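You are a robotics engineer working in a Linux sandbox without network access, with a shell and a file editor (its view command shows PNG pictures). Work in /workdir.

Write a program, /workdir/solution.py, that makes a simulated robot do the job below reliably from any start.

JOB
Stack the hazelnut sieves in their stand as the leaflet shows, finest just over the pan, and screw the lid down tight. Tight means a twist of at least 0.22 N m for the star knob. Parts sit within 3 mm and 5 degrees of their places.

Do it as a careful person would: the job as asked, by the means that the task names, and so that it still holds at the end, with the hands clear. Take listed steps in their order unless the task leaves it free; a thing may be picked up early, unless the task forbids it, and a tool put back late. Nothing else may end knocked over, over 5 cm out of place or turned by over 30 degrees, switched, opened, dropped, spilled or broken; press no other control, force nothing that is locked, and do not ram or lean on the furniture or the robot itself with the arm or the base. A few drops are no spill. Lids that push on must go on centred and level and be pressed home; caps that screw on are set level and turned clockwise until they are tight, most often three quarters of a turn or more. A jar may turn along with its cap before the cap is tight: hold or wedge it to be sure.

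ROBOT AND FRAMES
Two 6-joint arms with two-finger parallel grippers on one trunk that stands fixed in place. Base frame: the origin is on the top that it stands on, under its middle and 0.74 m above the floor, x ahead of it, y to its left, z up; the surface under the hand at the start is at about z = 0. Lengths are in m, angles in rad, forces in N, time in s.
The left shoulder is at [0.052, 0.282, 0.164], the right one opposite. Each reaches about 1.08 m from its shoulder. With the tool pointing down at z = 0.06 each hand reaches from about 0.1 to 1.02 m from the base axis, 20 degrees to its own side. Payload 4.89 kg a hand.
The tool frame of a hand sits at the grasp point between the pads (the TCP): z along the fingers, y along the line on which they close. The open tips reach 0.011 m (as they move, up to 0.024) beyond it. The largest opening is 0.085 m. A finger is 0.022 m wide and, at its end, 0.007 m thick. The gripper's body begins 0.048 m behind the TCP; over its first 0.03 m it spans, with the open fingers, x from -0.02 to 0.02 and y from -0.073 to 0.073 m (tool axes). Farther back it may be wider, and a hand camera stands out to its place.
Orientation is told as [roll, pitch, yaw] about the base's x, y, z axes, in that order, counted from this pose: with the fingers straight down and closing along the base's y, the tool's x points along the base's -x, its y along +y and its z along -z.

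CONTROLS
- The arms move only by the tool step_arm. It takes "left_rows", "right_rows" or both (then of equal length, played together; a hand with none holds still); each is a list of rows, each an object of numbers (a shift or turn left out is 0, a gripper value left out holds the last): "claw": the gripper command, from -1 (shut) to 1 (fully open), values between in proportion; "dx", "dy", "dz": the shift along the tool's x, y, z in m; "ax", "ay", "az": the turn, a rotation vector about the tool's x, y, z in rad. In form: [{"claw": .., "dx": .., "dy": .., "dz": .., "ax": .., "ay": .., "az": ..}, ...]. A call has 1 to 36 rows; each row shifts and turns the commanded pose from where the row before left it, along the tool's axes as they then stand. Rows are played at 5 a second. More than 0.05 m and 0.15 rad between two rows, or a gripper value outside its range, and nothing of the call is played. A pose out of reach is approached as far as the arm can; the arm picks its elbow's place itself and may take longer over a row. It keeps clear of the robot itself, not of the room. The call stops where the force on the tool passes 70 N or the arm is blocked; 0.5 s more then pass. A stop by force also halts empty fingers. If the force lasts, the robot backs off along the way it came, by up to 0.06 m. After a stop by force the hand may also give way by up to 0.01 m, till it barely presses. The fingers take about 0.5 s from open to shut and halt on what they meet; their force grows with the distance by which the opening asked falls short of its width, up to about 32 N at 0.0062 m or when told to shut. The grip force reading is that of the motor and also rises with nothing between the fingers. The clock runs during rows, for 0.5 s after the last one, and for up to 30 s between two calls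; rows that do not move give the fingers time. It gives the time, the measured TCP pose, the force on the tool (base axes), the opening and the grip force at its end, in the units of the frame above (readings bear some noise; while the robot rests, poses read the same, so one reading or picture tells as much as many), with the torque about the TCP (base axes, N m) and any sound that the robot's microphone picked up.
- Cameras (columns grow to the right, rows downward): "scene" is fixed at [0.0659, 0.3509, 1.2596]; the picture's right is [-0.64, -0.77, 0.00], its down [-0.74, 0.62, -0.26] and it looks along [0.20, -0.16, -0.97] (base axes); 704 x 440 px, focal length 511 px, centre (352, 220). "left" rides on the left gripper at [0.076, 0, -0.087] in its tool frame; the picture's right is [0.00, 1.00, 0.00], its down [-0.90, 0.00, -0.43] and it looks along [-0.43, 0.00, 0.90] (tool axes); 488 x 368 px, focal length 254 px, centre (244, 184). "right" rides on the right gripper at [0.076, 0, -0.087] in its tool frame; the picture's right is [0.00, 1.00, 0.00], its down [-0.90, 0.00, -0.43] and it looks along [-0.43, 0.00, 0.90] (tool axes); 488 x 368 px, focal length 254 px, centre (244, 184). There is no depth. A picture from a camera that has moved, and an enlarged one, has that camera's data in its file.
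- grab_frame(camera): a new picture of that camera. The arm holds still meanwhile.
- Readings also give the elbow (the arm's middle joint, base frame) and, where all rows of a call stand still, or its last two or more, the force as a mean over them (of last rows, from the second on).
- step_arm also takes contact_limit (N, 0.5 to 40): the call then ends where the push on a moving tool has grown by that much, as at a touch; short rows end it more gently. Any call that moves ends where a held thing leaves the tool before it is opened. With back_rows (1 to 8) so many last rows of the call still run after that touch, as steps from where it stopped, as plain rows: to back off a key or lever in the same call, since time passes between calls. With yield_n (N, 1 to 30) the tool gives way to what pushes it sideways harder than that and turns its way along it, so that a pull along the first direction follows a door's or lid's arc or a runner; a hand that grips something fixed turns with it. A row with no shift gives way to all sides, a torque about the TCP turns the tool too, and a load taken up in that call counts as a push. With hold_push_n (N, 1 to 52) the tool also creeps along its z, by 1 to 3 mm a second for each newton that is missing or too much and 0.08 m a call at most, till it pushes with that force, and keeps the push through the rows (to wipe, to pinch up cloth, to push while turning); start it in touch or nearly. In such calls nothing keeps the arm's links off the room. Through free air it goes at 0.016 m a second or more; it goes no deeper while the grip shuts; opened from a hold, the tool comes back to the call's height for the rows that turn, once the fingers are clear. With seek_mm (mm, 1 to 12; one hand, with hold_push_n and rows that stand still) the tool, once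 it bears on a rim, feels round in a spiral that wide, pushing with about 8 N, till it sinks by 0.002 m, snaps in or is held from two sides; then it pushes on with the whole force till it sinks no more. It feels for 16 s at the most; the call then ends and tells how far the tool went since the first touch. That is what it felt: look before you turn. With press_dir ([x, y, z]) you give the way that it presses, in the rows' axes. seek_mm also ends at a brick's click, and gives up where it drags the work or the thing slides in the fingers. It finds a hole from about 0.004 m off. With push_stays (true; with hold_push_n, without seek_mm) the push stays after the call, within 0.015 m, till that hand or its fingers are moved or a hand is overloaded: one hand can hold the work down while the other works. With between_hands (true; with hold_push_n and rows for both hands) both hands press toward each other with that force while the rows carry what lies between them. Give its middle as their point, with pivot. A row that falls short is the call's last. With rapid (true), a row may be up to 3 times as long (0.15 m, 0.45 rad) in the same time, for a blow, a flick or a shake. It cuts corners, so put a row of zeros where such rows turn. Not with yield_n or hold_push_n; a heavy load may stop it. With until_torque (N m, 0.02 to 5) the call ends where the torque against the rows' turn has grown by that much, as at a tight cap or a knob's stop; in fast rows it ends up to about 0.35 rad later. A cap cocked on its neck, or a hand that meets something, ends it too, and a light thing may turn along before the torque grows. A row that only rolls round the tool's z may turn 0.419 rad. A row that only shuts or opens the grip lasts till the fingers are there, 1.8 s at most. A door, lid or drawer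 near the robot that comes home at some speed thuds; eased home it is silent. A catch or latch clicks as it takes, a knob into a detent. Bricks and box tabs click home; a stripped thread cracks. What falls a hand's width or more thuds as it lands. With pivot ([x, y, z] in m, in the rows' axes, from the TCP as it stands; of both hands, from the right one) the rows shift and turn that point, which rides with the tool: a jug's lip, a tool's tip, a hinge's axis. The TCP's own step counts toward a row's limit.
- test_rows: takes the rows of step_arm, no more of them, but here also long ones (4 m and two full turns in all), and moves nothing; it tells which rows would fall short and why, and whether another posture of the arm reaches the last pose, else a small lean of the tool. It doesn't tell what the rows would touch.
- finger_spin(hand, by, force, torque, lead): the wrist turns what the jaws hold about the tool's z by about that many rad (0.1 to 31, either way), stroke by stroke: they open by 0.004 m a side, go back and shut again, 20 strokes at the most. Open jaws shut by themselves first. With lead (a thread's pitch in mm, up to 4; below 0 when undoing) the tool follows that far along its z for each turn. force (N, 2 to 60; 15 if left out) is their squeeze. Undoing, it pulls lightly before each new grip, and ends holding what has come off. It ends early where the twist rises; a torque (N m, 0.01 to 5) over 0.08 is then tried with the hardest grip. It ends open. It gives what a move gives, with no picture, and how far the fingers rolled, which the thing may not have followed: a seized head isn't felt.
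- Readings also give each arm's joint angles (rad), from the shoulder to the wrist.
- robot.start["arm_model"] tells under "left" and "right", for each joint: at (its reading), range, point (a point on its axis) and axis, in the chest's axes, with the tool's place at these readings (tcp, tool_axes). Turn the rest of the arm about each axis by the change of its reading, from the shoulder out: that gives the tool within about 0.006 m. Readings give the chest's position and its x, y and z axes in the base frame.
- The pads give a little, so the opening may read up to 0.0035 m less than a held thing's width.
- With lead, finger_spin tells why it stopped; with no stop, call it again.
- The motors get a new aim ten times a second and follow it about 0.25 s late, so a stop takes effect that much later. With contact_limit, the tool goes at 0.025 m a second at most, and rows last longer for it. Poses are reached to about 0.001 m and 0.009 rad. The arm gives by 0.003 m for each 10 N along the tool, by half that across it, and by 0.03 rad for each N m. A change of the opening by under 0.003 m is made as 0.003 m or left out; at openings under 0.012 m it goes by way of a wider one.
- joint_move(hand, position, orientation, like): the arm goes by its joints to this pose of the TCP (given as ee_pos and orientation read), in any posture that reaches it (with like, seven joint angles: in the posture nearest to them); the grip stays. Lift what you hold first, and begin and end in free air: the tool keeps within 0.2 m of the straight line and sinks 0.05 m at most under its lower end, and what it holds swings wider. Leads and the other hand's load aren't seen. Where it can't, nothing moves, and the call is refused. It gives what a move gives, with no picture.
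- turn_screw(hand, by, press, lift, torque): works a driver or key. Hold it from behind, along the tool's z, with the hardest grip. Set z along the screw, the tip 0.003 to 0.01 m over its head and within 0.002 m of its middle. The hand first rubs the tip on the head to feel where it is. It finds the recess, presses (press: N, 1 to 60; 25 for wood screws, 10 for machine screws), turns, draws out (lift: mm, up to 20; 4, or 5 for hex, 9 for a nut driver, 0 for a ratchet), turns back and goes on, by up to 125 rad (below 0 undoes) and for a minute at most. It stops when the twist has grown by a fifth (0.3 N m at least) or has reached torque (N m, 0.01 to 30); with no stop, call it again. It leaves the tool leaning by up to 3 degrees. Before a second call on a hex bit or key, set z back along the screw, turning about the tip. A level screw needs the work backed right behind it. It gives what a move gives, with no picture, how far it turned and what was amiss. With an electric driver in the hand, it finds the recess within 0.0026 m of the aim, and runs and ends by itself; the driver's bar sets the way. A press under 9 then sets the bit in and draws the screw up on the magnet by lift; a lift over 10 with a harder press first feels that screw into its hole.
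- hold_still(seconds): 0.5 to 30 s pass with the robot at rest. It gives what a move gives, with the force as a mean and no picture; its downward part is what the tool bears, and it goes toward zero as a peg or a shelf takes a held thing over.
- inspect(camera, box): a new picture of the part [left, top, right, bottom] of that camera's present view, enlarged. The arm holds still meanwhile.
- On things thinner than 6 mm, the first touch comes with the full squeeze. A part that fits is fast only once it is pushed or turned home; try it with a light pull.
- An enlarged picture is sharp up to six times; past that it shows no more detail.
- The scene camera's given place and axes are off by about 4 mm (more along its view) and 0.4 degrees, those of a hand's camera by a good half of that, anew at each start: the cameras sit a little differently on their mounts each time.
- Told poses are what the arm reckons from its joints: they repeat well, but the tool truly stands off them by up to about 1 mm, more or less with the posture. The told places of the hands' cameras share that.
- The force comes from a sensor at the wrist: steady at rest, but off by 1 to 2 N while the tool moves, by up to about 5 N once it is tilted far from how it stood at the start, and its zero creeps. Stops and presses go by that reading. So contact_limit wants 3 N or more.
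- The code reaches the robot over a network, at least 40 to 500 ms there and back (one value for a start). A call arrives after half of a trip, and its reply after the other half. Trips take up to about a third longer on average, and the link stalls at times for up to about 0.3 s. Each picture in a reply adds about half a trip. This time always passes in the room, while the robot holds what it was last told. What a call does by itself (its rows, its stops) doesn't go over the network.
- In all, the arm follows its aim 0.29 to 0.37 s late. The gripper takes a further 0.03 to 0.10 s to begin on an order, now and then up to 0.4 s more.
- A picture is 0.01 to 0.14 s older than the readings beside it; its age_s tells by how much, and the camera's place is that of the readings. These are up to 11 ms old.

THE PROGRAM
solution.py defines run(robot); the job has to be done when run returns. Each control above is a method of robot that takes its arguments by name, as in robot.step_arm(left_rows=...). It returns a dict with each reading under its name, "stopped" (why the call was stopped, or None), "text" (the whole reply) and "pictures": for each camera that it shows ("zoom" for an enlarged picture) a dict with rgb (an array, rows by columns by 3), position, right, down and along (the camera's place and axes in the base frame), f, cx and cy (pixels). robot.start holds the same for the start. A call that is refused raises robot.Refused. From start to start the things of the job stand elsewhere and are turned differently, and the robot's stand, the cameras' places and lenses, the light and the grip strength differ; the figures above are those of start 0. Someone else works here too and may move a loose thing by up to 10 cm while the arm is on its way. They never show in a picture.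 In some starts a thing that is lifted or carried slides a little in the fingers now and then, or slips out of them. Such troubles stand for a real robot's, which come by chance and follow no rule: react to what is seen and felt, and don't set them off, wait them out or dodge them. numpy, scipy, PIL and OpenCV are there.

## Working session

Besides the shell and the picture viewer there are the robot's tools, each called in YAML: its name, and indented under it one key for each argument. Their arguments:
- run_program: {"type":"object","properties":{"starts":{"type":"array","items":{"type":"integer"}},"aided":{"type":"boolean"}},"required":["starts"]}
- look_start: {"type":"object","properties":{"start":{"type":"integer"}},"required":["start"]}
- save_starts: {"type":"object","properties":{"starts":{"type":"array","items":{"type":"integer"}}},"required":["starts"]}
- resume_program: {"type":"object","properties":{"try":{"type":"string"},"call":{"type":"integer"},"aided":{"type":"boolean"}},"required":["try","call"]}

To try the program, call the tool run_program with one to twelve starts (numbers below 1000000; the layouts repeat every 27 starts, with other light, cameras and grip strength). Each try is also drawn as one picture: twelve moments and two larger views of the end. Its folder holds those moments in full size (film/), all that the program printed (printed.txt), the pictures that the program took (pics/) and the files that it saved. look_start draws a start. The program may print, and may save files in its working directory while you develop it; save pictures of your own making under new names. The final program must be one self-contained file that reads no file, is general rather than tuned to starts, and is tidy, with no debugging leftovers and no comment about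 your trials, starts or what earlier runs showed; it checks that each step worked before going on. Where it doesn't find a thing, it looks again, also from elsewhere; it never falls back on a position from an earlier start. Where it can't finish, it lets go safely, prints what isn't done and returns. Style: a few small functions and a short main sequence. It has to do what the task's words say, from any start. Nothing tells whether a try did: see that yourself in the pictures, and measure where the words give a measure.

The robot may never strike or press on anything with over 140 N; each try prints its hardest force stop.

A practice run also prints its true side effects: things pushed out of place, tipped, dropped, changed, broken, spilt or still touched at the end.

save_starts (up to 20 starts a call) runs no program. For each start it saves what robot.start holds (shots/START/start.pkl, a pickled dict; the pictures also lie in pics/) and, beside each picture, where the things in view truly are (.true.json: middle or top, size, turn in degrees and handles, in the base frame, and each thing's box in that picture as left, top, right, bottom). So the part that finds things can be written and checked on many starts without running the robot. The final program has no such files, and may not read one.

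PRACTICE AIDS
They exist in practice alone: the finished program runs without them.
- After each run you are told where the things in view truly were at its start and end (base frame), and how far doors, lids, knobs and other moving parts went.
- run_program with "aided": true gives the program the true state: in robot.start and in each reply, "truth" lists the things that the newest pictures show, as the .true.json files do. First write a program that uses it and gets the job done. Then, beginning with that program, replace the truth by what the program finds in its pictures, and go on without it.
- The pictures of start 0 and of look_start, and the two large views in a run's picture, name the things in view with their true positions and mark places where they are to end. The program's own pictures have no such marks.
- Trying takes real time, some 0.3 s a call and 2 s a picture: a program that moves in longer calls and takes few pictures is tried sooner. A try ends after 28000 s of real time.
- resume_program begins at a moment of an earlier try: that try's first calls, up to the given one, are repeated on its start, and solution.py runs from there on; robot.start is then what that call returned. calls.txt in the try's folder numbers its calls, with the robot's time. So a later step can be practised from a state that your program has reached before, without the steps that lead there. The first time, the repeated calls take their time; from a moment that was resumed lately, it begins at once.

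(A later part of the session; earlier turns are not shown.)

run_program:
  starts: [224,225,226,242,244,1001,1002,1003,1004,1005,1006,1007]

```text
start 224: the program ran to its end; ended at 816 s after 319 calls; force stops 0; side effects: none; picture: runs/050_start224/film.png
truly, at the start (base frame, m): sieve pan middle [0.569, -0.348, 0.02], turned 8.0 degrees; red sieve middle [0.566, -0.096, 0.02], turned 106.0 degrees; yellow sieve middle [0.314, 0.412, 0.02], turned -18.0 degrees; green sieve middle [0.145, -0.067, 0.02], turned 11.0 degrees; blue sieve middle [0.17, 0.161, 0.02], turned -164.0 degrees; sieve lid middle [0.513, 0.181, 0.019], turned -93.0 degrees; star knob middle [0.475, -0.234, 0.01], turned 145.0 degrees; star knob middle [0.384, -0.449, 0.01], turned -66.0 degrees; leaflet middle [0.71, 0.265, 0.133], turned -90.0 degrees
truly, at the end (base frame, m): sieve pan middle [0.38, -0.03, 0.05], turned 86.0 degrees; red sieve middle [0.379, -0.03, 0.082], turned 167.0 degrees; yellow sieve middle [0.38, -0.03, 0.114], turned -153.0 degrees; green sieve middle [0.38, -0.031, 0.146], turned 69.0 degrees; blue sieve middle [0.38, -0.031, 0.178], turned 120.0 degrees; sieve lid middle [0.38, -0.03, 0.209], turned -91.0 degrees; star knob middle [0.38, -0.108, 0.216], turned 134.0 degrees; star knob middle [0.38, 0.048, 0.216], turned -49.0 degrees
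Trouble at step 4: the left arm did not arrive: stopped in row 11 (left hand): the force on the tool changed by as much as was asked; the commanded pose now lies on the row's line, as far along as the tool got.
The sieves are stacked and the lid is tight.

start 225: the program ran to its end; ended at 808 s after 325 calls; force stops 0; side effects: none; picture: runs/050_start225/film.png
truly, at the start (base frame, m): sieve pan middle [0.478, -0.265, 0.02], turned -153.0 degrees; red sieve middle [0.574, -0.018, 0.02], turned -48.0 degrees; yellow sieve middle [0.272, 0.35, 0.02], turned 44.0 degrees; green sieve middle [0.181, -0.17, 0.02], turned 57.0 degrees; blue sieve middle [0.202, 0.133, 0.02], turned 116.0 degrees; sieve lid middle [0.465, 0.247, 0.019], turned -79.0 degrees; star knob middle [0.334, -0.257, 0.01], turned -15.0 degrees; star knob middle [0.226, -0.379, 0.01], turned 74.0 degrees; leaflet middle [0.687, 0.333, 0.133], turned -91.0 degrees
truly, at the end (base frame, m): sieve pan middle [0.38, 0.02, 0.05], turned -94.0 degrees; red sieve middle [0.379, 0.019, 0.082], turned 29.0 degrees; yellow sieve middle [0.378, 0.019, 0.114], turned -45.0 degrees; green sieve middle [0.379, 0.019, 0.146], turned 101.0 degrees; blue sieve middle [0.38, 0.019, 0.178], turned 117.0 degrees; sieve lid middle [0.379, 0.02, 0.209], turned -90.0 degrees; star knob middle [0.38, -0.058, 0.216], turned 10.0 degrees; star knob middle [0.38, 0.098, 0.216], turned 65.0 degrees; leaflet middle [0.687, 0.333, 0.133], turned -91.0 degrees
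Trouble at step 7: it is not where it was.
The sieves are stacked and the lid is tight.

start 226: the program ran to its end; ended at 909 s after 299 calls; force stops 0; side effects: none; picture: runs/050_start226/film.png
truly, at the start (base frame, m): sieve pan middle [0.433, -0.421, 0.02], turned -100.0 degrees; red sieve middle [0.421, -0.205, 0.02], turned -159.0 degrees; yellow sieve middle [0.423, 0.325, 0.02], turned -177.0 degrees; green sieve middle [0.143, -0.045, 0.02], turned 37.0 degrees; blue sieve middle [0.155, 0.19, 0.02], turned 129.0 degrees; sieve lid middle [0.574, 0.003, 0.019], turned -159.0 degrees; star knob middle [0.273, -0.204, 0.01], turned -38.0 degrees; star knob middle [0.286, -0.327, 0.01], turned 40.0 degrees
truly, at the end (base frame, m): sieve pan middle [0.33, 0.07, 0.05], turned -9.0 degrees; red sieve middle [0.33, 0.07, 0.082], turned -99.0 degrees; yellow sieve middle [0.33, 0.07, 0.114], turned 63.0 degrees; green sieve middle [0.33, 0.07, 0.146], turned 7.0 degrees; blue sieve middle [0.329, 0.07, 0.178], turned 84.0 degrees; sieve lid middle [0.33, 0.071, 0.209], turned -90.0 degrees; star knob middle [0.33, -0.008, 0.216], turned -33.0 degrees; star knob middle [0.33, 0.148, 0.216], turned 6.0 degrees; leaflet middle [0.655, 0.387, 0.133], turned -90.0 degrees
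The sieves are stacked and the lid is tight.

start 242: the program ran to its end; ended at 926 s after 321 calls; force stops 0; side effects: none; picture: runs/050_start242/film.png
truly, at the start (base frame, m): sieve pan middle [0.631, -0.09, 0.02], turned 149.0 degrees; red sieve middle [0.618, 0.134, 0.02], turned -79.0 degrees; yellow sieve middle [0.269, 0.336, 0.02], turned -80.0 degrees; green sieve middle [0.186, -0.1, 0.02], turned 141.0 degrees; blue sieve middle [0.247, 0.146, 0.02], turned 47.0 degrees; sieve lid middle [0.369, 0.534, 0.019], turned 157.0 degrees; star knob middle [0.356, -0.054, 0.01], turned 29.0 degrees; star knob middle [0.337, -0.293, 0.01], turned 130.0 degrees; leaflet middle [0.622, 0.564, 0.133], turned -91.0 degrees
truly, at the end (base frame, m): sieve pan middle [0.38, 0.17, 0.05], turned 14.0 degrees; red sieve middle [0.38, 0.171, 0.082], turned -6.0 degrees; yellow sieve middle [0.38, 0.171, 0.114], turned -156.0 degrees; green sieve middle [0.38, 0.171, 0.146], turned 96.0 degrees; blue sieve middle [0.381, 0.17, 0.178], turned 46.0 degrees; sieve lid middle [0.381, 0.17, 0.209], turned 90.0 degrees; star knob middle [0.38, 0.248, 0.216], turned 22.0 degrees; star knob middle [0.38, 0.092, 0.216], turned 97.0 degrees; leaflet middle [0.622, 0.564, 0.133], turned -91.0 degrees
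Trouble at step 6: it is not where it was.
The sieves are stacked and the lid is tight.

start 244: the program ran to its end; ended at 921 s after 307 calls; force stops 0; side effects: none; picture: runs/050_start244/film.png
truly, at the start (base frame, m): sieve pan middle [0.386, -0.251, 0.02], turned 176.0 degrees; red sieve middle [0.587, -0.186, 0.02], turned -32.0 degrees; yellow sieve middle [0.476, 0.435, 0.02], turned 87.0 degrees; green sieve middle [0.124, -0.149, 0.02], turned -24.0 degrees; blue sieve middle [0.275, 0.253, 0.02], turned 127.0 degrees; sieve lid middle [0.468, 0.205, 0.019], turned -86.0 degrees; star knob middle [0.35, -0.477, 0.01], turned 150.0 degrees; star knob middle [0.219, -0.006, 0.01], turned 22.0 degrees; leaflet middle [0.7, 0.217, 0.133], turned -93.0 degrees
truly, at the end (base frame, m): sieve pan middle [0.379, -0.03, 0.05], turned -123.0 degrees; red sieve middle [0.379, -0.03, 0.082], turned 28.0 degrees; yellow sieve middle [0.38, -0.029, 0.114], turned -3.0 degrees; green sieve middle [0.38, -0.03, 0.146], turned -55.0 degrees; blue sieve middle [0.38, -0.03, 0.178], turned 24.0 degrees; sieve lid middle [0.38, -0.031, 0.209], turned -90.0 degrees; star knob middle [0.38, -0.108, 0.216], turned -170.0 degrees; star knob middle [0.38, 0.048, 0.216], turned -13.0 degrees
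The sieves are stacked and the lid is tight.

start 1001: the program ran to its end; ended at 920 s after 329 calls; force stops 0; side effects: none; picture: runs/050_start1001/film.png
truly, at the start (base frame, m): sieve pan middle [0.411, -0.39, 0.02], turned -28.0 degrees; red sieve middle [0.476, -0.195, 0.02], turned 134.0 degrees; yellow sieve middle [0.411, 0.426, 0.02], turned -166.0 degrees; green sieve middle [0.206, -0.349, 0.02], turned 62.0 degrees; blue sieve middle [0.13, 0.121, 0.02], turned 144.0 degrees; sieve lid middle [0.409, 0.221, 0.019], turned 94.0 degrees; star knob middle [0.204, -0.142, 0.01], turned 22.0 degrees; star knob middle [0.26, -0.519, 0.01], turned -146.0 degrees; leaflet middle [0.661, 0.3, 0.133], turned -91.0 degrees
truly, at the end (base frame, m): sieve pan middle [0.33, -0.031, 0.05], turned 48.0 degrees; red sieve middle [0.33, -0.031, 0.082], turned 180.0 degrees; yellow sieve middle [0.329, -0.031, 0.114], turned -137.0 degrees; green sieve middle [0.329, -0.03, 0.146], turned 172.0 degrees; blue sieve middle [0.33, -0.03, 0.178], turned 175.0 degrees; sieve lid middle [0.33, -0.031, 0.209], turned 90.0 degrees; star knob middle [0.33, 0.048, 0.216], turned 7.0 degrees; star knob middle [0.33, -0.108, 0.216], turned -96.0 degrees; leaflet middle [0.661, 0.3, 0.133], turned -91.0 degrees
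Trouble at step 8: it is not where it was.
The sieves are stacked and the lid is tight.

start 1002: the program ran to its end; ended at 1030 s after 404 calls; force stops 0; side effects: none; picture: runs/050_start1002/film.png
truly, at the start (base frame, m): sieve pan middle [0.417, -0.563, 0.02], turned -7.0 degrees; red sieve middle [0.651, -0.251, 0.02], turned 111.0 degrees; yellow sieve middle [0.242, 0.289, 0.02], turned -94.0 degrees; green sieve middle [0.352, -0.361, 0.02], turned -68.0 degrees; blue sieve middle [0.166, -0.07, 0.02], turned 12.0 degrees; sieve lid middle [0.488, 0.149, 0.019], turned -83.0 degrees; star knob middle [0.21, -0.432, 0.01], turned 55.0 degrees
truly, at the end (base frame, m): sieve pan middle [0.381, -0.13, 0.05], turned 84.0 degrees; red sieve middle [0.381, -0.13, 0.082], turned 161.0 degrees; yellow sieve middle [0.381, -0.13, 0.114], turned 146.0 degrees; green sieve middle [0.381, -0.13, 0.146], turned 6.0 degrees; blue sieve middle [0.38, -0.13, 0.178], turned -37.0 degrees; sieve lid middle [0.38, -0.13, 0.209], turned -90.0 degrees; star knob middle [0.38, -0.052, 0.216], turned 49.0 degrees; star knob middle [0.38, -0.208, 0.216], turned -12.0 degrees; leaflet middle [0.695, 0.2, 0.133], turned -94.0 degrees
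Trouble at step 3: it is not where it was.
Trouble at step 4: it has slipped out of the fingers.
Trouble at step 5: it has slipped out of the fingers.
The sieves are stacked and the lid is tight.

start 1003: the program ran to its end; ended at 952 s after 321 calls; force stops 0; side effects: none; picture: runs/050_start1003/film.png
truly, at the start (base frame, m): sieve pan middle [0.524, -0.065, 0.02], turned -103.0 degrees; red sieve middle [0.271, -0.292, 0.02], turned 70.0 degrees; yellow sieve middle [0.406, 0.683, 0.02], turned -153.0 degrees; green sieve middle [0.235, -0.048, 0.02], turned -81.0 degrees; blue sieve middle [0.573, 0.119, 0.02], turned 53.0 degrees; sieve lid middle [0.392, 0.41, 0.019], turned 162.0 degrees; star knob middle [0.266, 0.186, 0.01], turned 15.0 degrees; star knob middle [0.441, -0.207, 0.01], turned -50.0 degrees; leaflet middle [0.659, 0.494, 0.133], turned -86.0 degrees
truly, at the end (base frame, m): sieve pan middle [0.379, 0.17, 0.05], turned -59.0 degrees; red sieve middle [0.379, 0.17, 0.082], turned 174.0 degrees; yellow sieve middle [0.379, 0.171, 0.114], turned 103.0 degrees; green sieve middle [0.379, 0.17, 0.146], turned -126.0 degrees; blue sieve middle [0.379, 0.17, 0.178], turned 24.0 degrees; sieve lid middle [0.379, 0.17, 0.209], turned 90.0 degrees; star knob middle [0.38, 0.248, 0.216], turned -112.0 degrees; star knob middle [0.38, 0.092, 0.216], turned -39.0 degrees; leaflet middle [0.659, 0.494, 0.133], turned -86.0 degrees
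Trouble at step 2: it has moved.
The sieves are stacked and the lid is tight.

start 1004: the program ran to its end; ended at 1204 s after 576 calls; force stops 0; side effects: none; picture: runs/050_start1004/film.png
truly, at the start (base frame, m): sieve pan middle [0.378, -0.38, 0.02], turned -10.0 degrees; red sieve middle [0.601, 0.048, 0.02], turned 161.0 degrees; yellow sieve middle [0.369, 0.521, 0.02], turned -143.0 degrees; green sieve middle [0.233, -0.06, 0.02], turned 123.0 degrees; blue sieve middle [0.174, 0.167, 0.02], turned -80.0 degrees; sieve lid middle [0.484, 0.315, 0.019], turned -72.0 degrees; star knob middle [0.371, -0.103, 0.01], turned 49.0 degrees; star knob middle [0.42, -0.255, 0.01], turned 78.0 degrees; leaflet middle [0.7, 0.496, 0.133], turned -93.0 degrees
truly, at the end (base frame, m): sieve pan middle [0.38, 0.12, 0.05], turned 40.0 degrees; red sieve middle [0.38, 0.12, 0.082], turned -152.0 degrees; yellow sieve middle [0.381, 0.12, 0.114], turned -156.0 degrees; green sieve middle [0.38, 0.121, 0.146], turned 38.0 degrees; blue sieve middle [0.38, 0.12, 0.178], turned -107.0 degrees; sieve lid middle [0.38, 0.12, 0.209], turned -90.0 degrees; star knob middle [0.38, 0.198, 0.216], turned 72.0 degrees; star knob middle [0.38, 0.042, 0.216], turned 89.0 degrees; leaflet middle [0.7, 0.496, 0.133], turned -93.0 degrees
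Trouble at step 4: it is not where it was.
Trouble at step 5: it is not where it was.
Trouble at step 1: the left arm did not arrive: it fell short.
The sieves are stacked and the lid is tight.

start 1005: the program ran to its end; ended at 861 s after 326 calls; force stops 0; side effects: none; picture: runs/050_start1005/film.png
truly, at the start (base frame, m): sieve pan middle [0.421, -0.326, 0.02], turned 4.0 degrees; red sieve middle [0.601, -0.195, 0.02], turned -99.0 degrees; yellow sieve middle [0.446, 0.473, 0.02], turned 147.0 degrees; green sieve middle [0.251, -0.114, 0.02], turned 29.0 degrees; blue sieve middle [0.188, 0.074, 0.02], turned -118.0 degrees; sieve lid middle [0.428, 0.207, 0.019], turned -175.0 degrees; star knob middle [0.259, -0.286, 0.01], turned -11.0 degrees; leaflet middle [0.703, 0.271, 0.133], turned -88.0 degrees
truly, at the end (base frame, m): sieve pan middle [0.38, 0.02, 0.05], turned 80.0 degrees; red sieve middle [0.379, 0.019, 0.082], turned -39.0 degrees; yellow sieve middle [0.379, 0.02, 0.114], turned 42.0 degrees; green sieve middle [0.379, 0.019, 0.146], turned -61.0 degrees; blue sieve middle [0.38, 0.019, 0.178], turned -103.0 degrees; sieve lid middle [0.379, 0.019, 0.209], turned -90.0 degrees; star knob middle [0.38, 0.098, 0.216], turned 66.0 degrees; star knob middle [0.38, -0.058, 0.216], turned -48.0 degrees
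Trouble at step 3: it is not where it was.
The sieves are stacked and the lid is tight.

start 1006: the program ran to its end; ended at 814 s after 295 calls; force stops 0; side effects: none; picture: runs/050_start1006/film.png
truly, at the start (base frame, m): sieve pan middle [0.445, -0.354, 0.02], turned -173.0 degrees; red sieve middle [0.598, -0.039, 0.02], turned -135.0 degrees; yellow sieve middle [0.334, 0.367, 0.02], turned 180.0 degrees; green sieve middle [0.187, -0.233, 0.02], turned 85.0 degrees; blue sieve middle [0.185, 0.0, 0.02], turned -138.0 degrees; sieve lid middle [0.466, 0.181, 0.019], turned -110.0 degrees; star knob middle [0.419, -0.201, 0.01], turned 8.0 degrees; star knob middle [0.326, -0.23, 0.01], turned 98.0 degrees; leaflet middle [0.699, 0.31, 0.133], turned -86.0 degrees
truly, at the end (base frame, m): sieve pan middle [0.379, -0.03, 0.05], turned -97.0 degrees; red sieve middle [0.379, -0.03, 0.082], turned -105.0 degrees; yellow sieve middle [0.379, -0.029, 0.114], turned 90.0 degrees; green sieve middle [0.379, -0.03, 0.146], turned 129.0 degrees; blue sieve middle [0.38, -0.03, 0.178], turned -139.0 degrees; sieve lid middle [0.379, -0.029, 0.209], turned -90.0 degrees; star knob middle [0.38, 0.048, 0.216], turned -56.0 degrees; star knob middle [0.38, -0.108, 0.216], turned 130.0 degrees; leaflet middle [0.699, 0.31, 0.133], turned -86.0 degrees
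The sieves are stacked and the lid is tight.

start 1007: the program ran to its end; ended at 884 s after 346 calls; force stops 0; side effects: none; picture: runs/050_start1007/film.png
truly, at the start (base frame, m): sieve pan middle [0.569, -0.348, 0.02], turned 8.0 degrees; red sieve middle [0.566, -0.096, 0.02], turned 106.0 degrees; yellow sieve middle [0.314, 0.412, 0.02], turned -18.0 degrees; green sieve middle [0.145, -0.067, 0.02], turned 11.0 degrees; blue sieve middle [0.17, 0.161, 0.02], turned -164.0 degrees; sieve lid middle [0.513, 0.181, 0.019], turned -93.0 degrees; star knob middle [0.475, -0.234, 0.01], turned 145.0 degrees; star knob middle [0.384, -0.449, 0.01], turned -66.0 degrees; leaflet middle [0.71, 0.265, 0.133], turned -90.0 degrees
truly, at the end (base frame, m): sieve pan middle [0.38, -0.031, 0.05], turned 84.0 degrees; red sieve middle [0.379, -0.03, 0.082], turned 166.0 degrees; yellow sieve middle [0.379, -0.03, 0.114], turned -154.0 degrees; green sieve middle [0.379, -0.029, 0.146], turned -19.0 degrees; blue sieve middle [0.38, -0.029, 0.178], turned 122.0 degrees; sieve lid middle [0.38, -0.029, 0.209], turned 90.0 degrees; star knob middle [0.38, -0.108, 0.216], turned 129.0 degrees; star knob middle [0.38, 0.048, 0.216], turned -55.0 degrees
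Trouble at step 6: it does not go down on its seat.
The sieves are stacked and the lid is tight.
```

```bash
cd /workdir && grep calib runs/050_start1004/log.txt; sed -n '/Trouble at step 4/,/Trouble at step 1/p' runs/050_start1004/log.txt | cut -c1-210 | head -120; echo ======; grep calib runs/050_start1007/log.txt; grep -B24 -A8 "does not go down" runs/050_start1007/log.txt | cut -c1-210
```

```text
  42.9 calib left [-0.0008  0.0002  0.0034  0.0005  0.001  -0.0005] [ 0.3805  0.1205 -0.0006]
  79.7 calib right [-0.0011 -0.0026 -0.0025 -0.0033  0.0018  0.0015] [0.3797 0.1207 0.0004]
 202.3 PRINT Trouble at step 4: it is not where it was.
 207.2     left {'contact_limit': 20} -> [ 0.2621 -0.0082  0.1052 -0.004   0.001  -0.528 ] op 0.0400 F [ 0.1 -0.6  0.1]   
 222.2 parts True {'green': [[0.172, -0.106, 0.0]], 'blue': [[0.18, 0.17, 0.0]], 'lid': [[0.484, 0.318, 0.262]], 'knob': [[0.372, -0.102, 0.0], [0.42, -0.254, 0.0]]}
 236.7 approach right [ 0.2285 -0.0909  0.036   0.      0.      1.8326]
 236.7   fit#44 identify<identify green q 0.89 [ 0.1685 -0.1099  0.      0.      0.      0.    ] d [-3.5 -3.9  0.   0.   0.   0. ] op 0.0300
 236.7 identified green [ 0.1685 -0.1099  0.      0.      0.      0.    ] tilt 0.00 0.2 s
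 241.4 approach right [ 0.2192 -0.0807  0.036   0.      0.      2.0944]
 245.1     right {'contact_limit': 8} -> [ 0.2193 -0.0808  0.0354 -0.004   0.002   2.098 ] op 0.0300 F [0.4 0.5 1. ]   
 245.1   fit#45 take<fetch green q 0.81 [ 0.1682 -0.1096  0.      0.      0.      0.    ] d [-0.3  0.4  0.   0.   0.   0. ] op 0.0300
 246.4   fit#46 check_hold<take green q 0.84 [ 0.1686 -0.1099 -0.0002  0.     -0.      0.    ] d [ 0.1  0.1 -0.2  0.  -0.   0. ] op 0.0044
 248.1   fit#47 check_hold<fetch green q 0.77 [ 0.1685 -0.1103  0.0693  0.0016 -0.0027  0.002 ] d [ 0.3  0.2 -0.5  0.  -0.2 -0. ] op 0.0044
 253.2 approach right [ 0.438   0.1207  0.162  -0.0018  0.002   1.5728]
 253.2   fit#48 check_hold<put green q 0.84 [ 0.3806  0.12    0.2619 -0.021  -0.0078 -0.5269] d [ -0.1  -0.5  -1.  -17.3 -10.3   0.1] op 0.0036
 255.1   fit#49 check_hold<put green q 0.79 [ 0.3801  0.1201  0.1593 -0.0047  0.0036 -0.5269] d [  0.   -0.5  -1.4 -19.  -11.6  -0.1] op 0.0036
 258.8     right {'contact_limit': 4} -> [ 0.4391  0.1198  0.1745  0.004  -0.018   1.569 ] op 0.0036 F [ 0.7  0.1 -0.7]   
 262.7     right {'contact_limit': 3} -> [ 0.4389  0.1202  0.1622 -0.002  -0.021   1.576 ] op 0.0036 F [ 0.6  0.2 -0.9] stopped in row 16 (right hand): the force on the tool change  
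 262.7   fit#50 check_hold<put green q 0.88 [ 0.3806  0.1202  0.1256  0.0058  0.0033 -0.52  ] d [  0.1  -0.7  -0.9 -14.1  -8.2  -0.1] op 0.0036
 265.3   fit#51 near_seat<do_step green q 0.88 [ 0.3811  0.1199  0.1259 -0.009   0.0001  0.0004] d [ 1.5 -0.9 -0.1 -9.   0.1 -0. ] op 0.0300
 275.2 approach left [ 0.1386  0.1286  0.036   0.      0.     -0.7854]
 275.2   fit#52 identify<identify blue q 0.89 [0.1744 0.1672 0.     0.     0.     0.    ] d [-5.6 -2.8  0.   0.   0.   0. ] op 0.0300
 275.2 identified blue [0.1744 0.1672 0.     0.     0.     0.    ] tilt 0.00 0.2 s
 277.8 approach left [ 0.133   0.1259  0.036   0.      0.     -0.7854]
 281.3     left {'contact_limit': 8} -> [ 0.1343  0.1262  0.0358 -0.005   0.     -0.787 ] op 0.0300 F [-1.1 -0.6  1.2]   
 281.3   fit#53 take<fetch blue q 0.78 [0.1745 0.1675 0.     0.     0.     0.    ] d [0.1 0.3 0.  0.  0.  0. ] op 0.0300
 282.6   fit#54 check_hold<take blue q 0.88 [ 0.1751  0.1684 -0.0003 -0.0024 -0.0004  0.    ] d [ 0.7  1.2 -0.3 -2.4 -0.4  0. ] op 0.0032
 284.2   fit#55 check_hold<fetch blue q 0.87 [ 0.175   0.1682  0.0696  0.0016  0.004  -0.001 ] d [ 0.4  0.7 -0.2 -1.9  1.8  0. ] op 0.0032
 288.8 approach left [ 0.3408  0.0782  0.1939 -0.0013 -0.0019 -0.7856]
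 288.8   fit#56 check_hold<put blue q 0.80 [ 0.3806  0.1208  0.2628  0.0023  0.0032 -0.001 ] d [ 0.2  0.9 -0.1 -1.3  1.1  0. ] op 0.0032
 290.4   fit#57 check_hold<put blue q 0.81 [ 0.3812  0.12    0.1924  0.0017  0.0035 -0.001 ] d [ 0.1  0.5 -0.1 -1.8  1.4  0. ] op 0.0032
 294.1     left {'contact_limit': 4} -> [ 0.3412  0.0789  0.2056  0.     -0.005  -0.786 ] op 0.0032 F [ 0.  -1.  -0.8]   
 297.6     left {'contact_limit': 3} -> [ 0.3383  0.0649  0.2107 -0.011  -0.031  -0.777 ] op 0.0060 F [-2.5 -3.   1.5] stopped in row 15 (left hand): the force on the tool changed  
 297.6   fit#58 check_hold<put blue q 0.17 [ 0.3782  0.1067  0.1757 -0.0064 -0.0369  0.0085] d [ -0.4   1.3   1.6  19.1 -21.3   0.4] op 0.0060
 297.6   fit#58 check_hold<put blue q 0.20 [ 0.379   0.1064  0.1761 -0.0112 -0.0516  0.0091] d [  0.3   1.1   2.   14.2 -36.    1. ] op 0.0060
 297.6 PRINT Trouble at step 5: it is not where it was.
 303.2     left {'contact_limit': 20} -> [ 0.3369  0.0624  0.3061 -0.023  -0.047  -0.78  ] op 0.0060 F [-0.5 -1.1 -0.9]   
 308.5 approach left [0.369  0.3681 0.0324 0.     0.     0.    ]
 311.8     left {'contact_limit': 4} -> [ 0.3694  0.3646  0.0703 -0.007  -0.002   0.002 ] op 0.0060 F [ 0.  -0.2  0.9] stopped in row 13 (left hand): the force on the tool changed  
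 319.5 approach left [ 0.4089  0.1714  0.204   0.      0.     -0.5232]
 319.5   fit#59 near_seat<take_stock blue q 0.15 [ 0.3806  0.1222  0.158   0.0002 -0.0001 -0.0006] d [ 0.1  1.8  0.   0.2 -0.1  0. ] op 0.0300
 319.5   fit#59 near_seat<take_stock blue q 0.17 [ 0.378   0.1254  0.165   0.0002  0.0304 -0.0006] d [-2.4  4.9 -0.   0.2 30.4 -0. ] op 0.0300
 323.6 approach left [ 0.421   0.1621  0.204   0.      0.     -0.785 ]
 323.6   fit#60 near_seat<take_stock green q 0.10 [ 0.3786  0.1204  0.126   0.0003 -0.     -0.0006] d [-1.9 -0.1  0.   0.3 -0.   0. ] op 0.0300
 323.6   fit#60 near_seat<take_stock green q 0.30 [ 0.3859  0.1368  0.1326  0.0211 -0.0334 -0.0006] d [  5.4  16.4  -0.4  21.1 -33.4  -0. ] op 0.0300
 326.8 approach left [ 0.421   0.1621  0.204   0.      0.     -0.785 ]
 326.8   fit#61 near_seat<take_stock yellow q 0.20 [ 0.3805  0.1204  0.094   0.0007 -0.     -0.0006] d [-0.  -0.1  0.   0.7 -0.   0. ] op 0.0300
 326.8   fit#61 near_seat<take_stock yellow q 0.46 [ 0.3868  0.1393  0.0971  0.1423  0.0062 -0.0006] d [  6.3  18.8  -3.9 142.3   6.2   0. ] op 0.0300
 330.1 approach left [ 0.421   0.1621  0.204   0.      0.     -0.785 ]
 330.1   fit#62 near_seat<take_stock red q 0.36 [ 0.3824  0.1206  0.0645  0.0003 -0.0034 -0.0006] d [ 1.9  0.1  2.5  0.3 -3.4 -0. ] op 0.0300
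 330.1   fit#62 near_seat<take_stock red q 0.44 [ 0.3825  0.1311  0.0689 -0.     -0.0102 -0.0006] d [  2.   10.6  -0.1  -0.  -10.2  -0. ] op 0.0300
 333.5 approach left [ 0.421   0.1621  0.204   0.      0.     -0.785 ]
 333.5   fit#63 near_seat<take_stock pan q 0.44 [ 0.3794  0.123   0.03    0.0002  0.0547 -0.0006] d [-1.1  2.5  0.   0.2 54.7 -0. ] op 0.0300
 333.5   fit#63 near_seat<take_stock pan q 0.56 [ 0.3792  0.1229  0.0267 -0.1414  0.0153 -0.0006] d [  -1.3    2.4  -10.3 -141.4   15.3    0. ] op 0.0300
 346.9 parts False {'yellow': [[0.132, 0.27, 0.0]], 'green': [[0.264, 0.29, 0.0]], 'blue': [[0.344, 0.402, 0.0]], 'lid': [[0.484, 0.318, 0.262]], 'pan': [[0.516, 0.09, 0.0]], 'knob': [[0.372, -0.102, 0.0], [0.4
 361.5 parts False {'yellow': [[0.132, 0.27, 0.0]], 'green': [[0.264, 0.29, 0.0]], 'blue': [[0.344, 0.402, 0.0]], 'lid': [[0.484, 0.318, 0.262]], 'pan': [[0.52, 0.09, 0.0]], 'knob': [[0.42, -0.254, 0.0], [0.372
 381.9 parts False {'yellow': [[0.128, 0.266, 0.0]], 'green': [[0.264, 0.294, 0.0]], 'blue': [[0.344, 0.402, 0.0]], 'lid': [[0.484, 0.318, 0.262]], 'pan': [[0.52, 0.09, 0.0]], 'knob': [[0.42, -0.254, 0.0], [0.3
 396.8 approach left [ 0.5493  0.1407  0.036   0.      0.     -0.5236]
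 396.8   fit#76 identify<identify pan q 0.64 [0.5214 0.0878 0.     0.     0.     0.    ] d [ 1.4 -2.2  0.   0.   0.   0. ] op 0.0300
 396.8   fit#76 identify<identify pan q 0.64 [0.5214 0.0878 0.     0.     0.     0.    ] d [ 1.4 -2.2  0.   0.   0.   0. ] op 0.0300
 396.8   fit#76 identify<identify pan q 0.66 [ 0.5213  0.0875 -0.0012 -0.0002  0.0007  0.    ] d [  1.3  -2.5 -11.2  -0.2   0.7   0. ] op 0.0300
 396.8 identified pan [0.5214 0.0878 0.     0.     0.     0.    ] tilt 0.00 0.7 s
 399.9 approach left [ 0.5506  0.1385  0.036   0.      0.     -0.5236]
 403.6     left {'contact_limit': 8} -> [ 0.5506  0.1385  0.0349 -0.002   0.002  -0.524 ] op 0.0300 F [ 0.  -0.1  0.8]   
 403.6   fit#77 take<fetch pan q 0.65 [0.5214 0.0877 0.     0.     0.     0.    ] d [-0.  -0.1  0.   0.   0.   0. ] op 0.0300
 404.9   fit#78 check_hold<take pan q 0.67 [ 0.5227  0.0883 -0.0004  0.0005 -0.0068  0.    ] d [ 1.3  0.5 -0.4  0.5 -6.8  0. ] op 0.0044
 406.4   fit#79 check_hold<fetch pan q 0.83 [ 0.5222  0.0883  0.0695  0.0018 -0.0059  0.001 ] d [ 1.5  0.2 -0.7 -0.9 -6.6  0. ] op 0.0048
 411.0 approach left [ 0.4382  0.1215  0.0655 -0.0045  0.0062 -1.5728]
 411.0   fit#80 check_hold<put pan q 0.85 [ 0.3803  0.1204  0.2638 -0.0042 -0.0106 -1.0509] d [  1.2  -0.7  -0.5  -3.6 -15.6   0.1] op 0.0040
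 413.2   fit#81 check_hold<put pan q 0.73 [ 0.38    0.1214  0.0742 -0.0061  0.087  -1.0507] d [ 0.  -0.2  0.8  1.3 53.9  0.2] op 0.0040
 415.8     left {'contact_limit': 4} -> [ 0.4398  0.1216  0.1085  0.007  -0.051  -1.576 ] op 0.0036 F [ 2.2 -1.4  7.9] stopped in row 3 (left hand): the force on the tool changed   
 419.3     left {'hold_push_n': 6, 'press_dir': [0.05, -0.01, 1.0], 'yield_n': 1.5} -> [ 0.4386  0.1222  0.1103  0.026  -0.049  -1.574 ] op 0.0036 F [ 0.3 -0.8  4.9]   
 419.3   fit#82 check_hold<put pan q 0.73 [ 0.3807  0.1216  0.074   0.0337  0.0637 -1.0447] d [ -0.3   1.2   0.7  34.  120.1   3.6] op 0.0036
 420.7 PRINT Trouble at step 1: the left arm did not arrive: it fell short.
======
  47.1 calib left [-0.0007 -0.0008 -0.0006  0.002  -0.0028  0.0001] [ 0.3796 -0.0278  0.0078]
  85.6 calib right [ 0.0027  0.0015  0.0018 -0.0076  0.0008  0.0019] [ 0.3798 -0.029   0.0027]
 248.9   fit#48 check_hold<take blue q 0.81 [ 0.1703  0.163   0.0003  0.0043 -0.0037 -0.    ] d [ 0.1  0.1  0.3  4.3 -3.7 -0. ] op 0.0043
 250.6   fit#49 check_hold<fetch blue q 0.85 [ 0.1699  0.1632  0.0699  0.0019 -0.0002 -0.    ] d [ 0.2  0.2  0.1  1.9 -0.2 -0. ] op 0.0043
 255.8 approach left [ 0.3283  0.0012  0.1942 -0.0015 -0.0032 -2.0862]
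 255.8   fit#50 check_hold<put blue q 0.83 [ 0.3779 -0.0277  0.2632  0.0035  0.005  -1.306 ] d [-1.1  0.5 -0.4  1.4  1.5  0. ] op 0.0043
 257.7   fit#51 check_hold<put blue q 0.87 [ 0.3792 -0.0283  0.1931 -0.0002 -0.0026 -1.304 ] d [-0.9  0.6 -0.8 -0.2  0.3 -0. ] op 0.0043
 261.7     left {'contact_limit': 4} -> [ 0.3286  0.0006  0.2068  0.     -0.004  -2.089 ] op 0.0043 F [-0.5 -0.7 -1.1]   
 265.5     left {'contact_limit': 3} -> [ 0.3292 -0.0002  0.1938 -0.002  -0.005  -2.081 ] op 0.0043 F [0.2 0.  0.7] stopped in row 16 (left hand): the force on the tool changed  
 265.5   fit#52 check_hold<put blue q 0.89 [ 0.3794 -0.0282  0.1577 -0.0038 -0.0005 -1.296 ] d [-0.9  0.7 -0.1 -0.3  0.3 -0. ] op 0.0043
 269.2   fit#53 near_seat<do_step blue q 0.90 [ 0.3792 -0.0278  0.1579  0.0009 -0.0003  0.0078] d [-0.4  0.  -0.1  0.9 -0.3 -0. ] op 0.0300
 276.7 approach left [ 0.508  0.182  0.044  0.     0.    -0.   ]
 276.7   fit#54 identify<identify lid q 0.90 [ 0.5119  0.1828  0.      0.      0.     -0.0403] d [  3.9   0.8   0.    0.    0.  -40.3] op 0.0499
 276.7 identified lid [ 0.5119  0.1828  0.      0.      0.     -0.0403] tilt 0.00 0.3 s
 279.8 approach left [ 0.5119  0.1828  0.044   0.      0.     -0.0403]
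 283.5     left {'contact_limit': 8} -> [ 0.5124  0.1828  0.0441  0.002  -0.004  -0.038 ] op 0.0499 F [-0.4 -0.8  0. ]   
 283.5   fit#55 take<fetch lid q 0.89 [ 0.5128  0.1828  0.      0.      0.     -0.0403] d [0.9 0.  0.  0.  0.  0. ] op 0.0499
 285.0   fit#56 check_hold<take lid q 0.88 [ 0.5125  0.1836 -0.      0.0015  0.0001 -0.0468] d [ 0.7  0.8 -0.   1.5  0.1 -6.5] op 0.0250
 286.8   fit#57 check_hold<fetch lid q 0.84 [ 0.5123  0.1837  0.0698  0.0012 -0.0049 -0.0471] d [ 1.   1.   0.   1.2 -4.9 -6.8] op 0.0250
 290.9 approach left [ 0.3792 -0.0291  0.2344 -0.0012  0.0009  0.0169]
 291.8   fit#58 check_hold<put lid q 0.86 [ 0.3784 -0.0278  0.225   0.0087  0.0054  0.0066] d [ 0.8  0.3  0.1  7.7 -1.6 -2.1] op 0.0250
 295.7     left {'contact_limit': 4} -> [ 0.3792 -0.0289  0.2536 -0.007   0.      0.01  ] op 0.0250 F [-0.9  0.1 -2.7] stopped in row 8 (left hand): the force on the tool changed   
 295.7   fit#59 check_hold<put lid q 0.85 [ 0.3798 -0.0282  0.2094 -0.0011 -0.011   0.0078] d [  1.4   0.7   0.3   5.9 -15.    0.1] op 0.0250
 297.3   fit#60 check_hold<put lid q 0.87 [ 0.3792 -0.0275  0.2248 -0.0031 -0.0099  0.0076] d [  1.4   0.3  -0.    3.9 -15.9  -0.2] op 0.0250
 300.8     left {'contact_limit': 4} -> [ 0.3787 -0.0275  0.2563 -0.009   0.009   0.01  ] op 0.0250 F [-0.2 -1.6 -2. ] stopped in row 7 (left hand): the force on the tool changed   
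 300.8   fit#61 check_hold<put lid q 0.83 [ 0.3793 -0.0267  0.2121 -0.0028 -0.0077  0.0015] d [  1.7   0.9   0.2   6.2 -20.6  -6.2] op 0.0250
 300.8 PRINT Trouble at step 6: it does not go down on its seat.
 304.1     left {'contact_limit': 20} -> [ 0.3792 -0.0273  0.3004 -0.002   0.01    0.01  ] op 0.0250 F [-0.3  0.1 -2.1]   
 311.1 approach left [ 0.463   0.2328  0.0347 -0.      0.     -0.    ]
 315.9     left {'contact_limit': 4} -> [0.4631 0.2334 0.0479 0.005  0.004  0.    ] op 0.0250 F [-0.5 -0.3 -2.1]   
 317.8     left {'contact_limit': 3} -> [0.4633 0.2335 0.0446 0.005  0.004  0.    ] op 0.0250 F [-0.4  0.1 -1.7] stopped in row 6 (left hand): the force on the tool changed   
 330.0 approach left [ 0.3798 -0.029   0.244   0.      0.     -3.1389]
 330.0   fit#62 near_seat<take_stock lid q 0.43 [ 0.3795 -0.0273  0.1848 -0.0002  0.0001  0.0157] d [-0.   0.5 -5.2 -0.2  0.1  7.8] op 0.0503
 330.0   fit#62 near_seat<take_stock lid q 0.43 [ 0.3796 -0.0273  0.1848  0.      0.0004  0.016 ] d [  0.1   0.5 -12.2   0.    0.4   8.1] op 0.0503
 338.2 approach left [ 0.421   0.0124  0.236   0.      0.     -0.7827]
```

```bash
cd /workdir && cat dev/main_cycle.py; for r in 030 031 032 033 034 035 037 038 040 041 042 043 044; do d=$(ls -d runs/${r}_* | head -1); echo "== $r $(ls -d runs/${r}_* | wc -l) $(tail -3 $d/solution.py | cut -c1-200)"; cat runs/${r}_*/log.txt 2>/dev/null | grep -c "^C"; cat runs/${r}_*/log.txt 2>/dev/null | grep -c "BAD"; done
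```

```text
import warnings; warnings.simplefilter('ignore')
_f=open('log.txt','w')
def P(*a): print(*a,file=_f,flush=True)
np.set_printoptions(precision=4,suppress=True,linewidth=200)
_let=let_go; REL=[]
def let_go(arm):
    REL.append((arm,arm.pose.copy())); _let(arm)
def state(r):
    t={x['name'].replace('sieve','').strip():x for x in r['truth']}
    return np.array([[*t[n]['centre'],t[n]['yaw'],t[n]['tilt']] if n in t else [np.nan]*5 for n in RINGS[:N]],float)
def run(robot):
    global N
    rng=np.random.default_rng(int(abs(robot.start['pictures']['scene']['position'][0])*1e6)); N=int(rng.choice(LEVELS))
    cell=Cell(robot); search(cell)
    for arm in cell.arms: measure_stand(cell,arm)
    for level,name in enumerate(RINGS[:N]): install(cell,name,pose(z=PLATE_TOP+level*NESTING))
    arm,h0=REL[-1]; robot.grab_frame(camera='scene'); s0=state(robot.hold_still(seconds=.5))
    if np.isnan(s0).any(): robot.grab_frame(camera=arm.name); s0=state(robot.hold_still(seconds=.5))
    seat=chain(arm.stand,pose(z=PLATE_TOP+(N-1)*NESTING)); h0[2]+=.0003; local=chain(inverse(seat),h0); P('N',N,'lean %.2f'%tilt(h0),s0.tolist())
    last={}; rd=arm.read
    def read(r): last['r']=r; return rd(r)
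    arm.read=read
    def hand(psi,err=pose(),up=0.): return unwound(chain(seat+pose(z=up,yaw=psi)+err,local),h0[5])
    psi=0.; arm.go(h0,step=.005)
    for i in range(CYCLES):
        how=WAYS[rng.integers(len(WAYS))]; a=state(last['r'])
        arm.grip(0); op=arm.opening; new=rng.uniform(-.2,.2); err=pose(*rng.normal(0,.0006,2),rng.normal(0,.0006),*rng.normal(0,.005,2))
        arm.move(hand(psi,up=.014),hand(new,err,.013),step=.005); psi=new; b=state(last['r'])
        kind,v=how
        if kind=='touch': st=arm.move(hand(psi,err,-.004),step=v[0],contact_limit=v[1])
        else: st=arm.move(hand(psi,err,v),step=.001,contact_limit=3)
        r=last['r']; c=state(r); z=arm.pose[2]-h0[2]; F=r[arm.name+'_contact_force']; op2=arm.opening
        arm.grip(.03); arm.move(hand(psi)); d=state(last['r'])
        def hop(p,q,n): return int(np.nanmax(np.r_[0,abs((q[:n,3]-p[:n,3]+180)%360-180)]))
        bad=np.nanmax(np.r_[d[:,4]/2,abs(d[:,2]-s0[:,2])/.0025])>=1
        P('C',i,str(how).replace(' ',''),'z %.1f'%(z*1000),'stop',int(bool(st))+int('passed' in (st or '')),'hops',hop(a,b,N-1),hop(b,c,N-1),hop(c,d,N-1),hop(c,d,N),'op %.1f %.1f'%(op*1000,op2*1000),'err',np.round(err[:2]*1000,1).tolist(),'yaw',d[-1,3],'BAD %s %s %s'%(b.tolist(),c.tolist(),d.tolist()) if bad else '')
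        if bad: break
== 030 1     show('start',robot.start)
    r=robot.step_arm(left_rows=[{'dz':0.}]*8,hold_push_n=6,press_dir=[0,-0.009,1]); show('press',r); print(r['text'])
    r=robot.grab_frame(camera='scene'); print(r.get('truth'))
0
0
== 031 1     for i in range(8):
        r=robot.step_arm(left_rows=[{'dz':0.}]*2,hold_push_n=6,press_dir=[0,-0.009,1]); show('press',r)
    r=robot.grab_frame(camera='scene'); P(r.get('truth'))
0
0
== 032 1         for i in range(2):
            r=robot.step_arm(left_rows=[{'dz':0.}]*30,hold_push_n=f,press_dir=[0,-0.009,1]); show('press %g'%f,r,truth=burst(r))
            if burst(r): return
0
0
== 033 1     r=robot.hold_still(seconds=.5); show('hold',r,h)
    r=robot.step_arm(right_rows=[{'claw':-.3}]); show('open',r,h)
    r=robot.step_arm(right_rows=[{'dz':-.035}]*2); show('up',r,h)
0
0
== 034 1         last=now
        if any(a[2]>2 for a in now): break
    show('end %d'%i,r)
0
0
== 035 1         last=now
        if any(a[2]>2 for a in now): break
    show('end %d'%i,r)
0
0
== 037 1         g=centre+pose(o[0]/1000,o[1]/1000); arm.move(raised(g,.008))
        lower(arm,raised(g,-.009)); seek(o)
    r=robot.grab_frame(camera=name); P([(t['name'],t['centre'],t['tilt']) for t in r['truth'] if 'knob' in t['name'] or 'sieve' in t['name']])
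0
0
== 038 1         g=centre+pose(o[0]/1000,o[1]/1000); arm.move(raised(g,.008))
        lower(arm,raised(g,-.009)); seek(o)
    r=robot.grab_frame(camera=name); P([(t['name'],t['centre'],t['tilt']) for t in r['truth'] if 'knob' in t['name'] or 'sieve' in t['name']])
0
0
== 040 1     r=robot.step_arm(right_rows=[{'dz':-.035}]*2); show('up',r,h)
    for i in range(3):
        r=robot.hold_still(seconds=3); show('hold',r,h)
0
0
== 041 1     r=robot.step_arm(right_rows=[{'dz':-.035}]*2); show('up',r,h)
    for i in range(3):
        r=robot.hold_still(seconds=3); show('hold',r,h)
0
0
== 042 12         bad=np.nanmax(np.r_[d[:,4]/2,abs(d[:,2]-s0[:,2])/.0025])>=1
        P('C',i,str(how).replace(' ',''),'z %.1f'%(z*1000),'stop',int(bool(st))+int('passed' in (st or '')),'hops',hop(a,b,N-1),hop(b,c,N-1),hop(c,d,N-1),hop(c,d,N),'op %.1f %.1f'%(op*1000,op2*1000),'
        if bad: break
394
10
== 043 4         arm.move(hand(psi,err,.013),step=.005)
        if not abs(b[2]-.02-p0[2])<.0018 or b[4]>1: 
            arm.go(hand(0,pose(),GAP)); arm.gripped=arm.held; check_hold(arm); P('refit',arm.held)
480
0
== 044 6         P('C',i,push,seek,'touch',np.round((p-seat)[:3]*1000,1),'after',np.round((q-seat)[:5]*1000,1),'%.0fs'%(r['time']-t0),'F',np.round(r[arm.name+'_contact_force'],1),c,d,(r['stopped'] or '')[30:70
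        if d[4]>1 or abs(d[2]-.05)>.0015: P('BAD'); break
        arm.move(hand(psi,pose(),0)); arm.grip(0); arm.go(hand(psi,pose(),GAP),step=.005); arm.gripped=arm.held; check_hold(arm)
136
3
```

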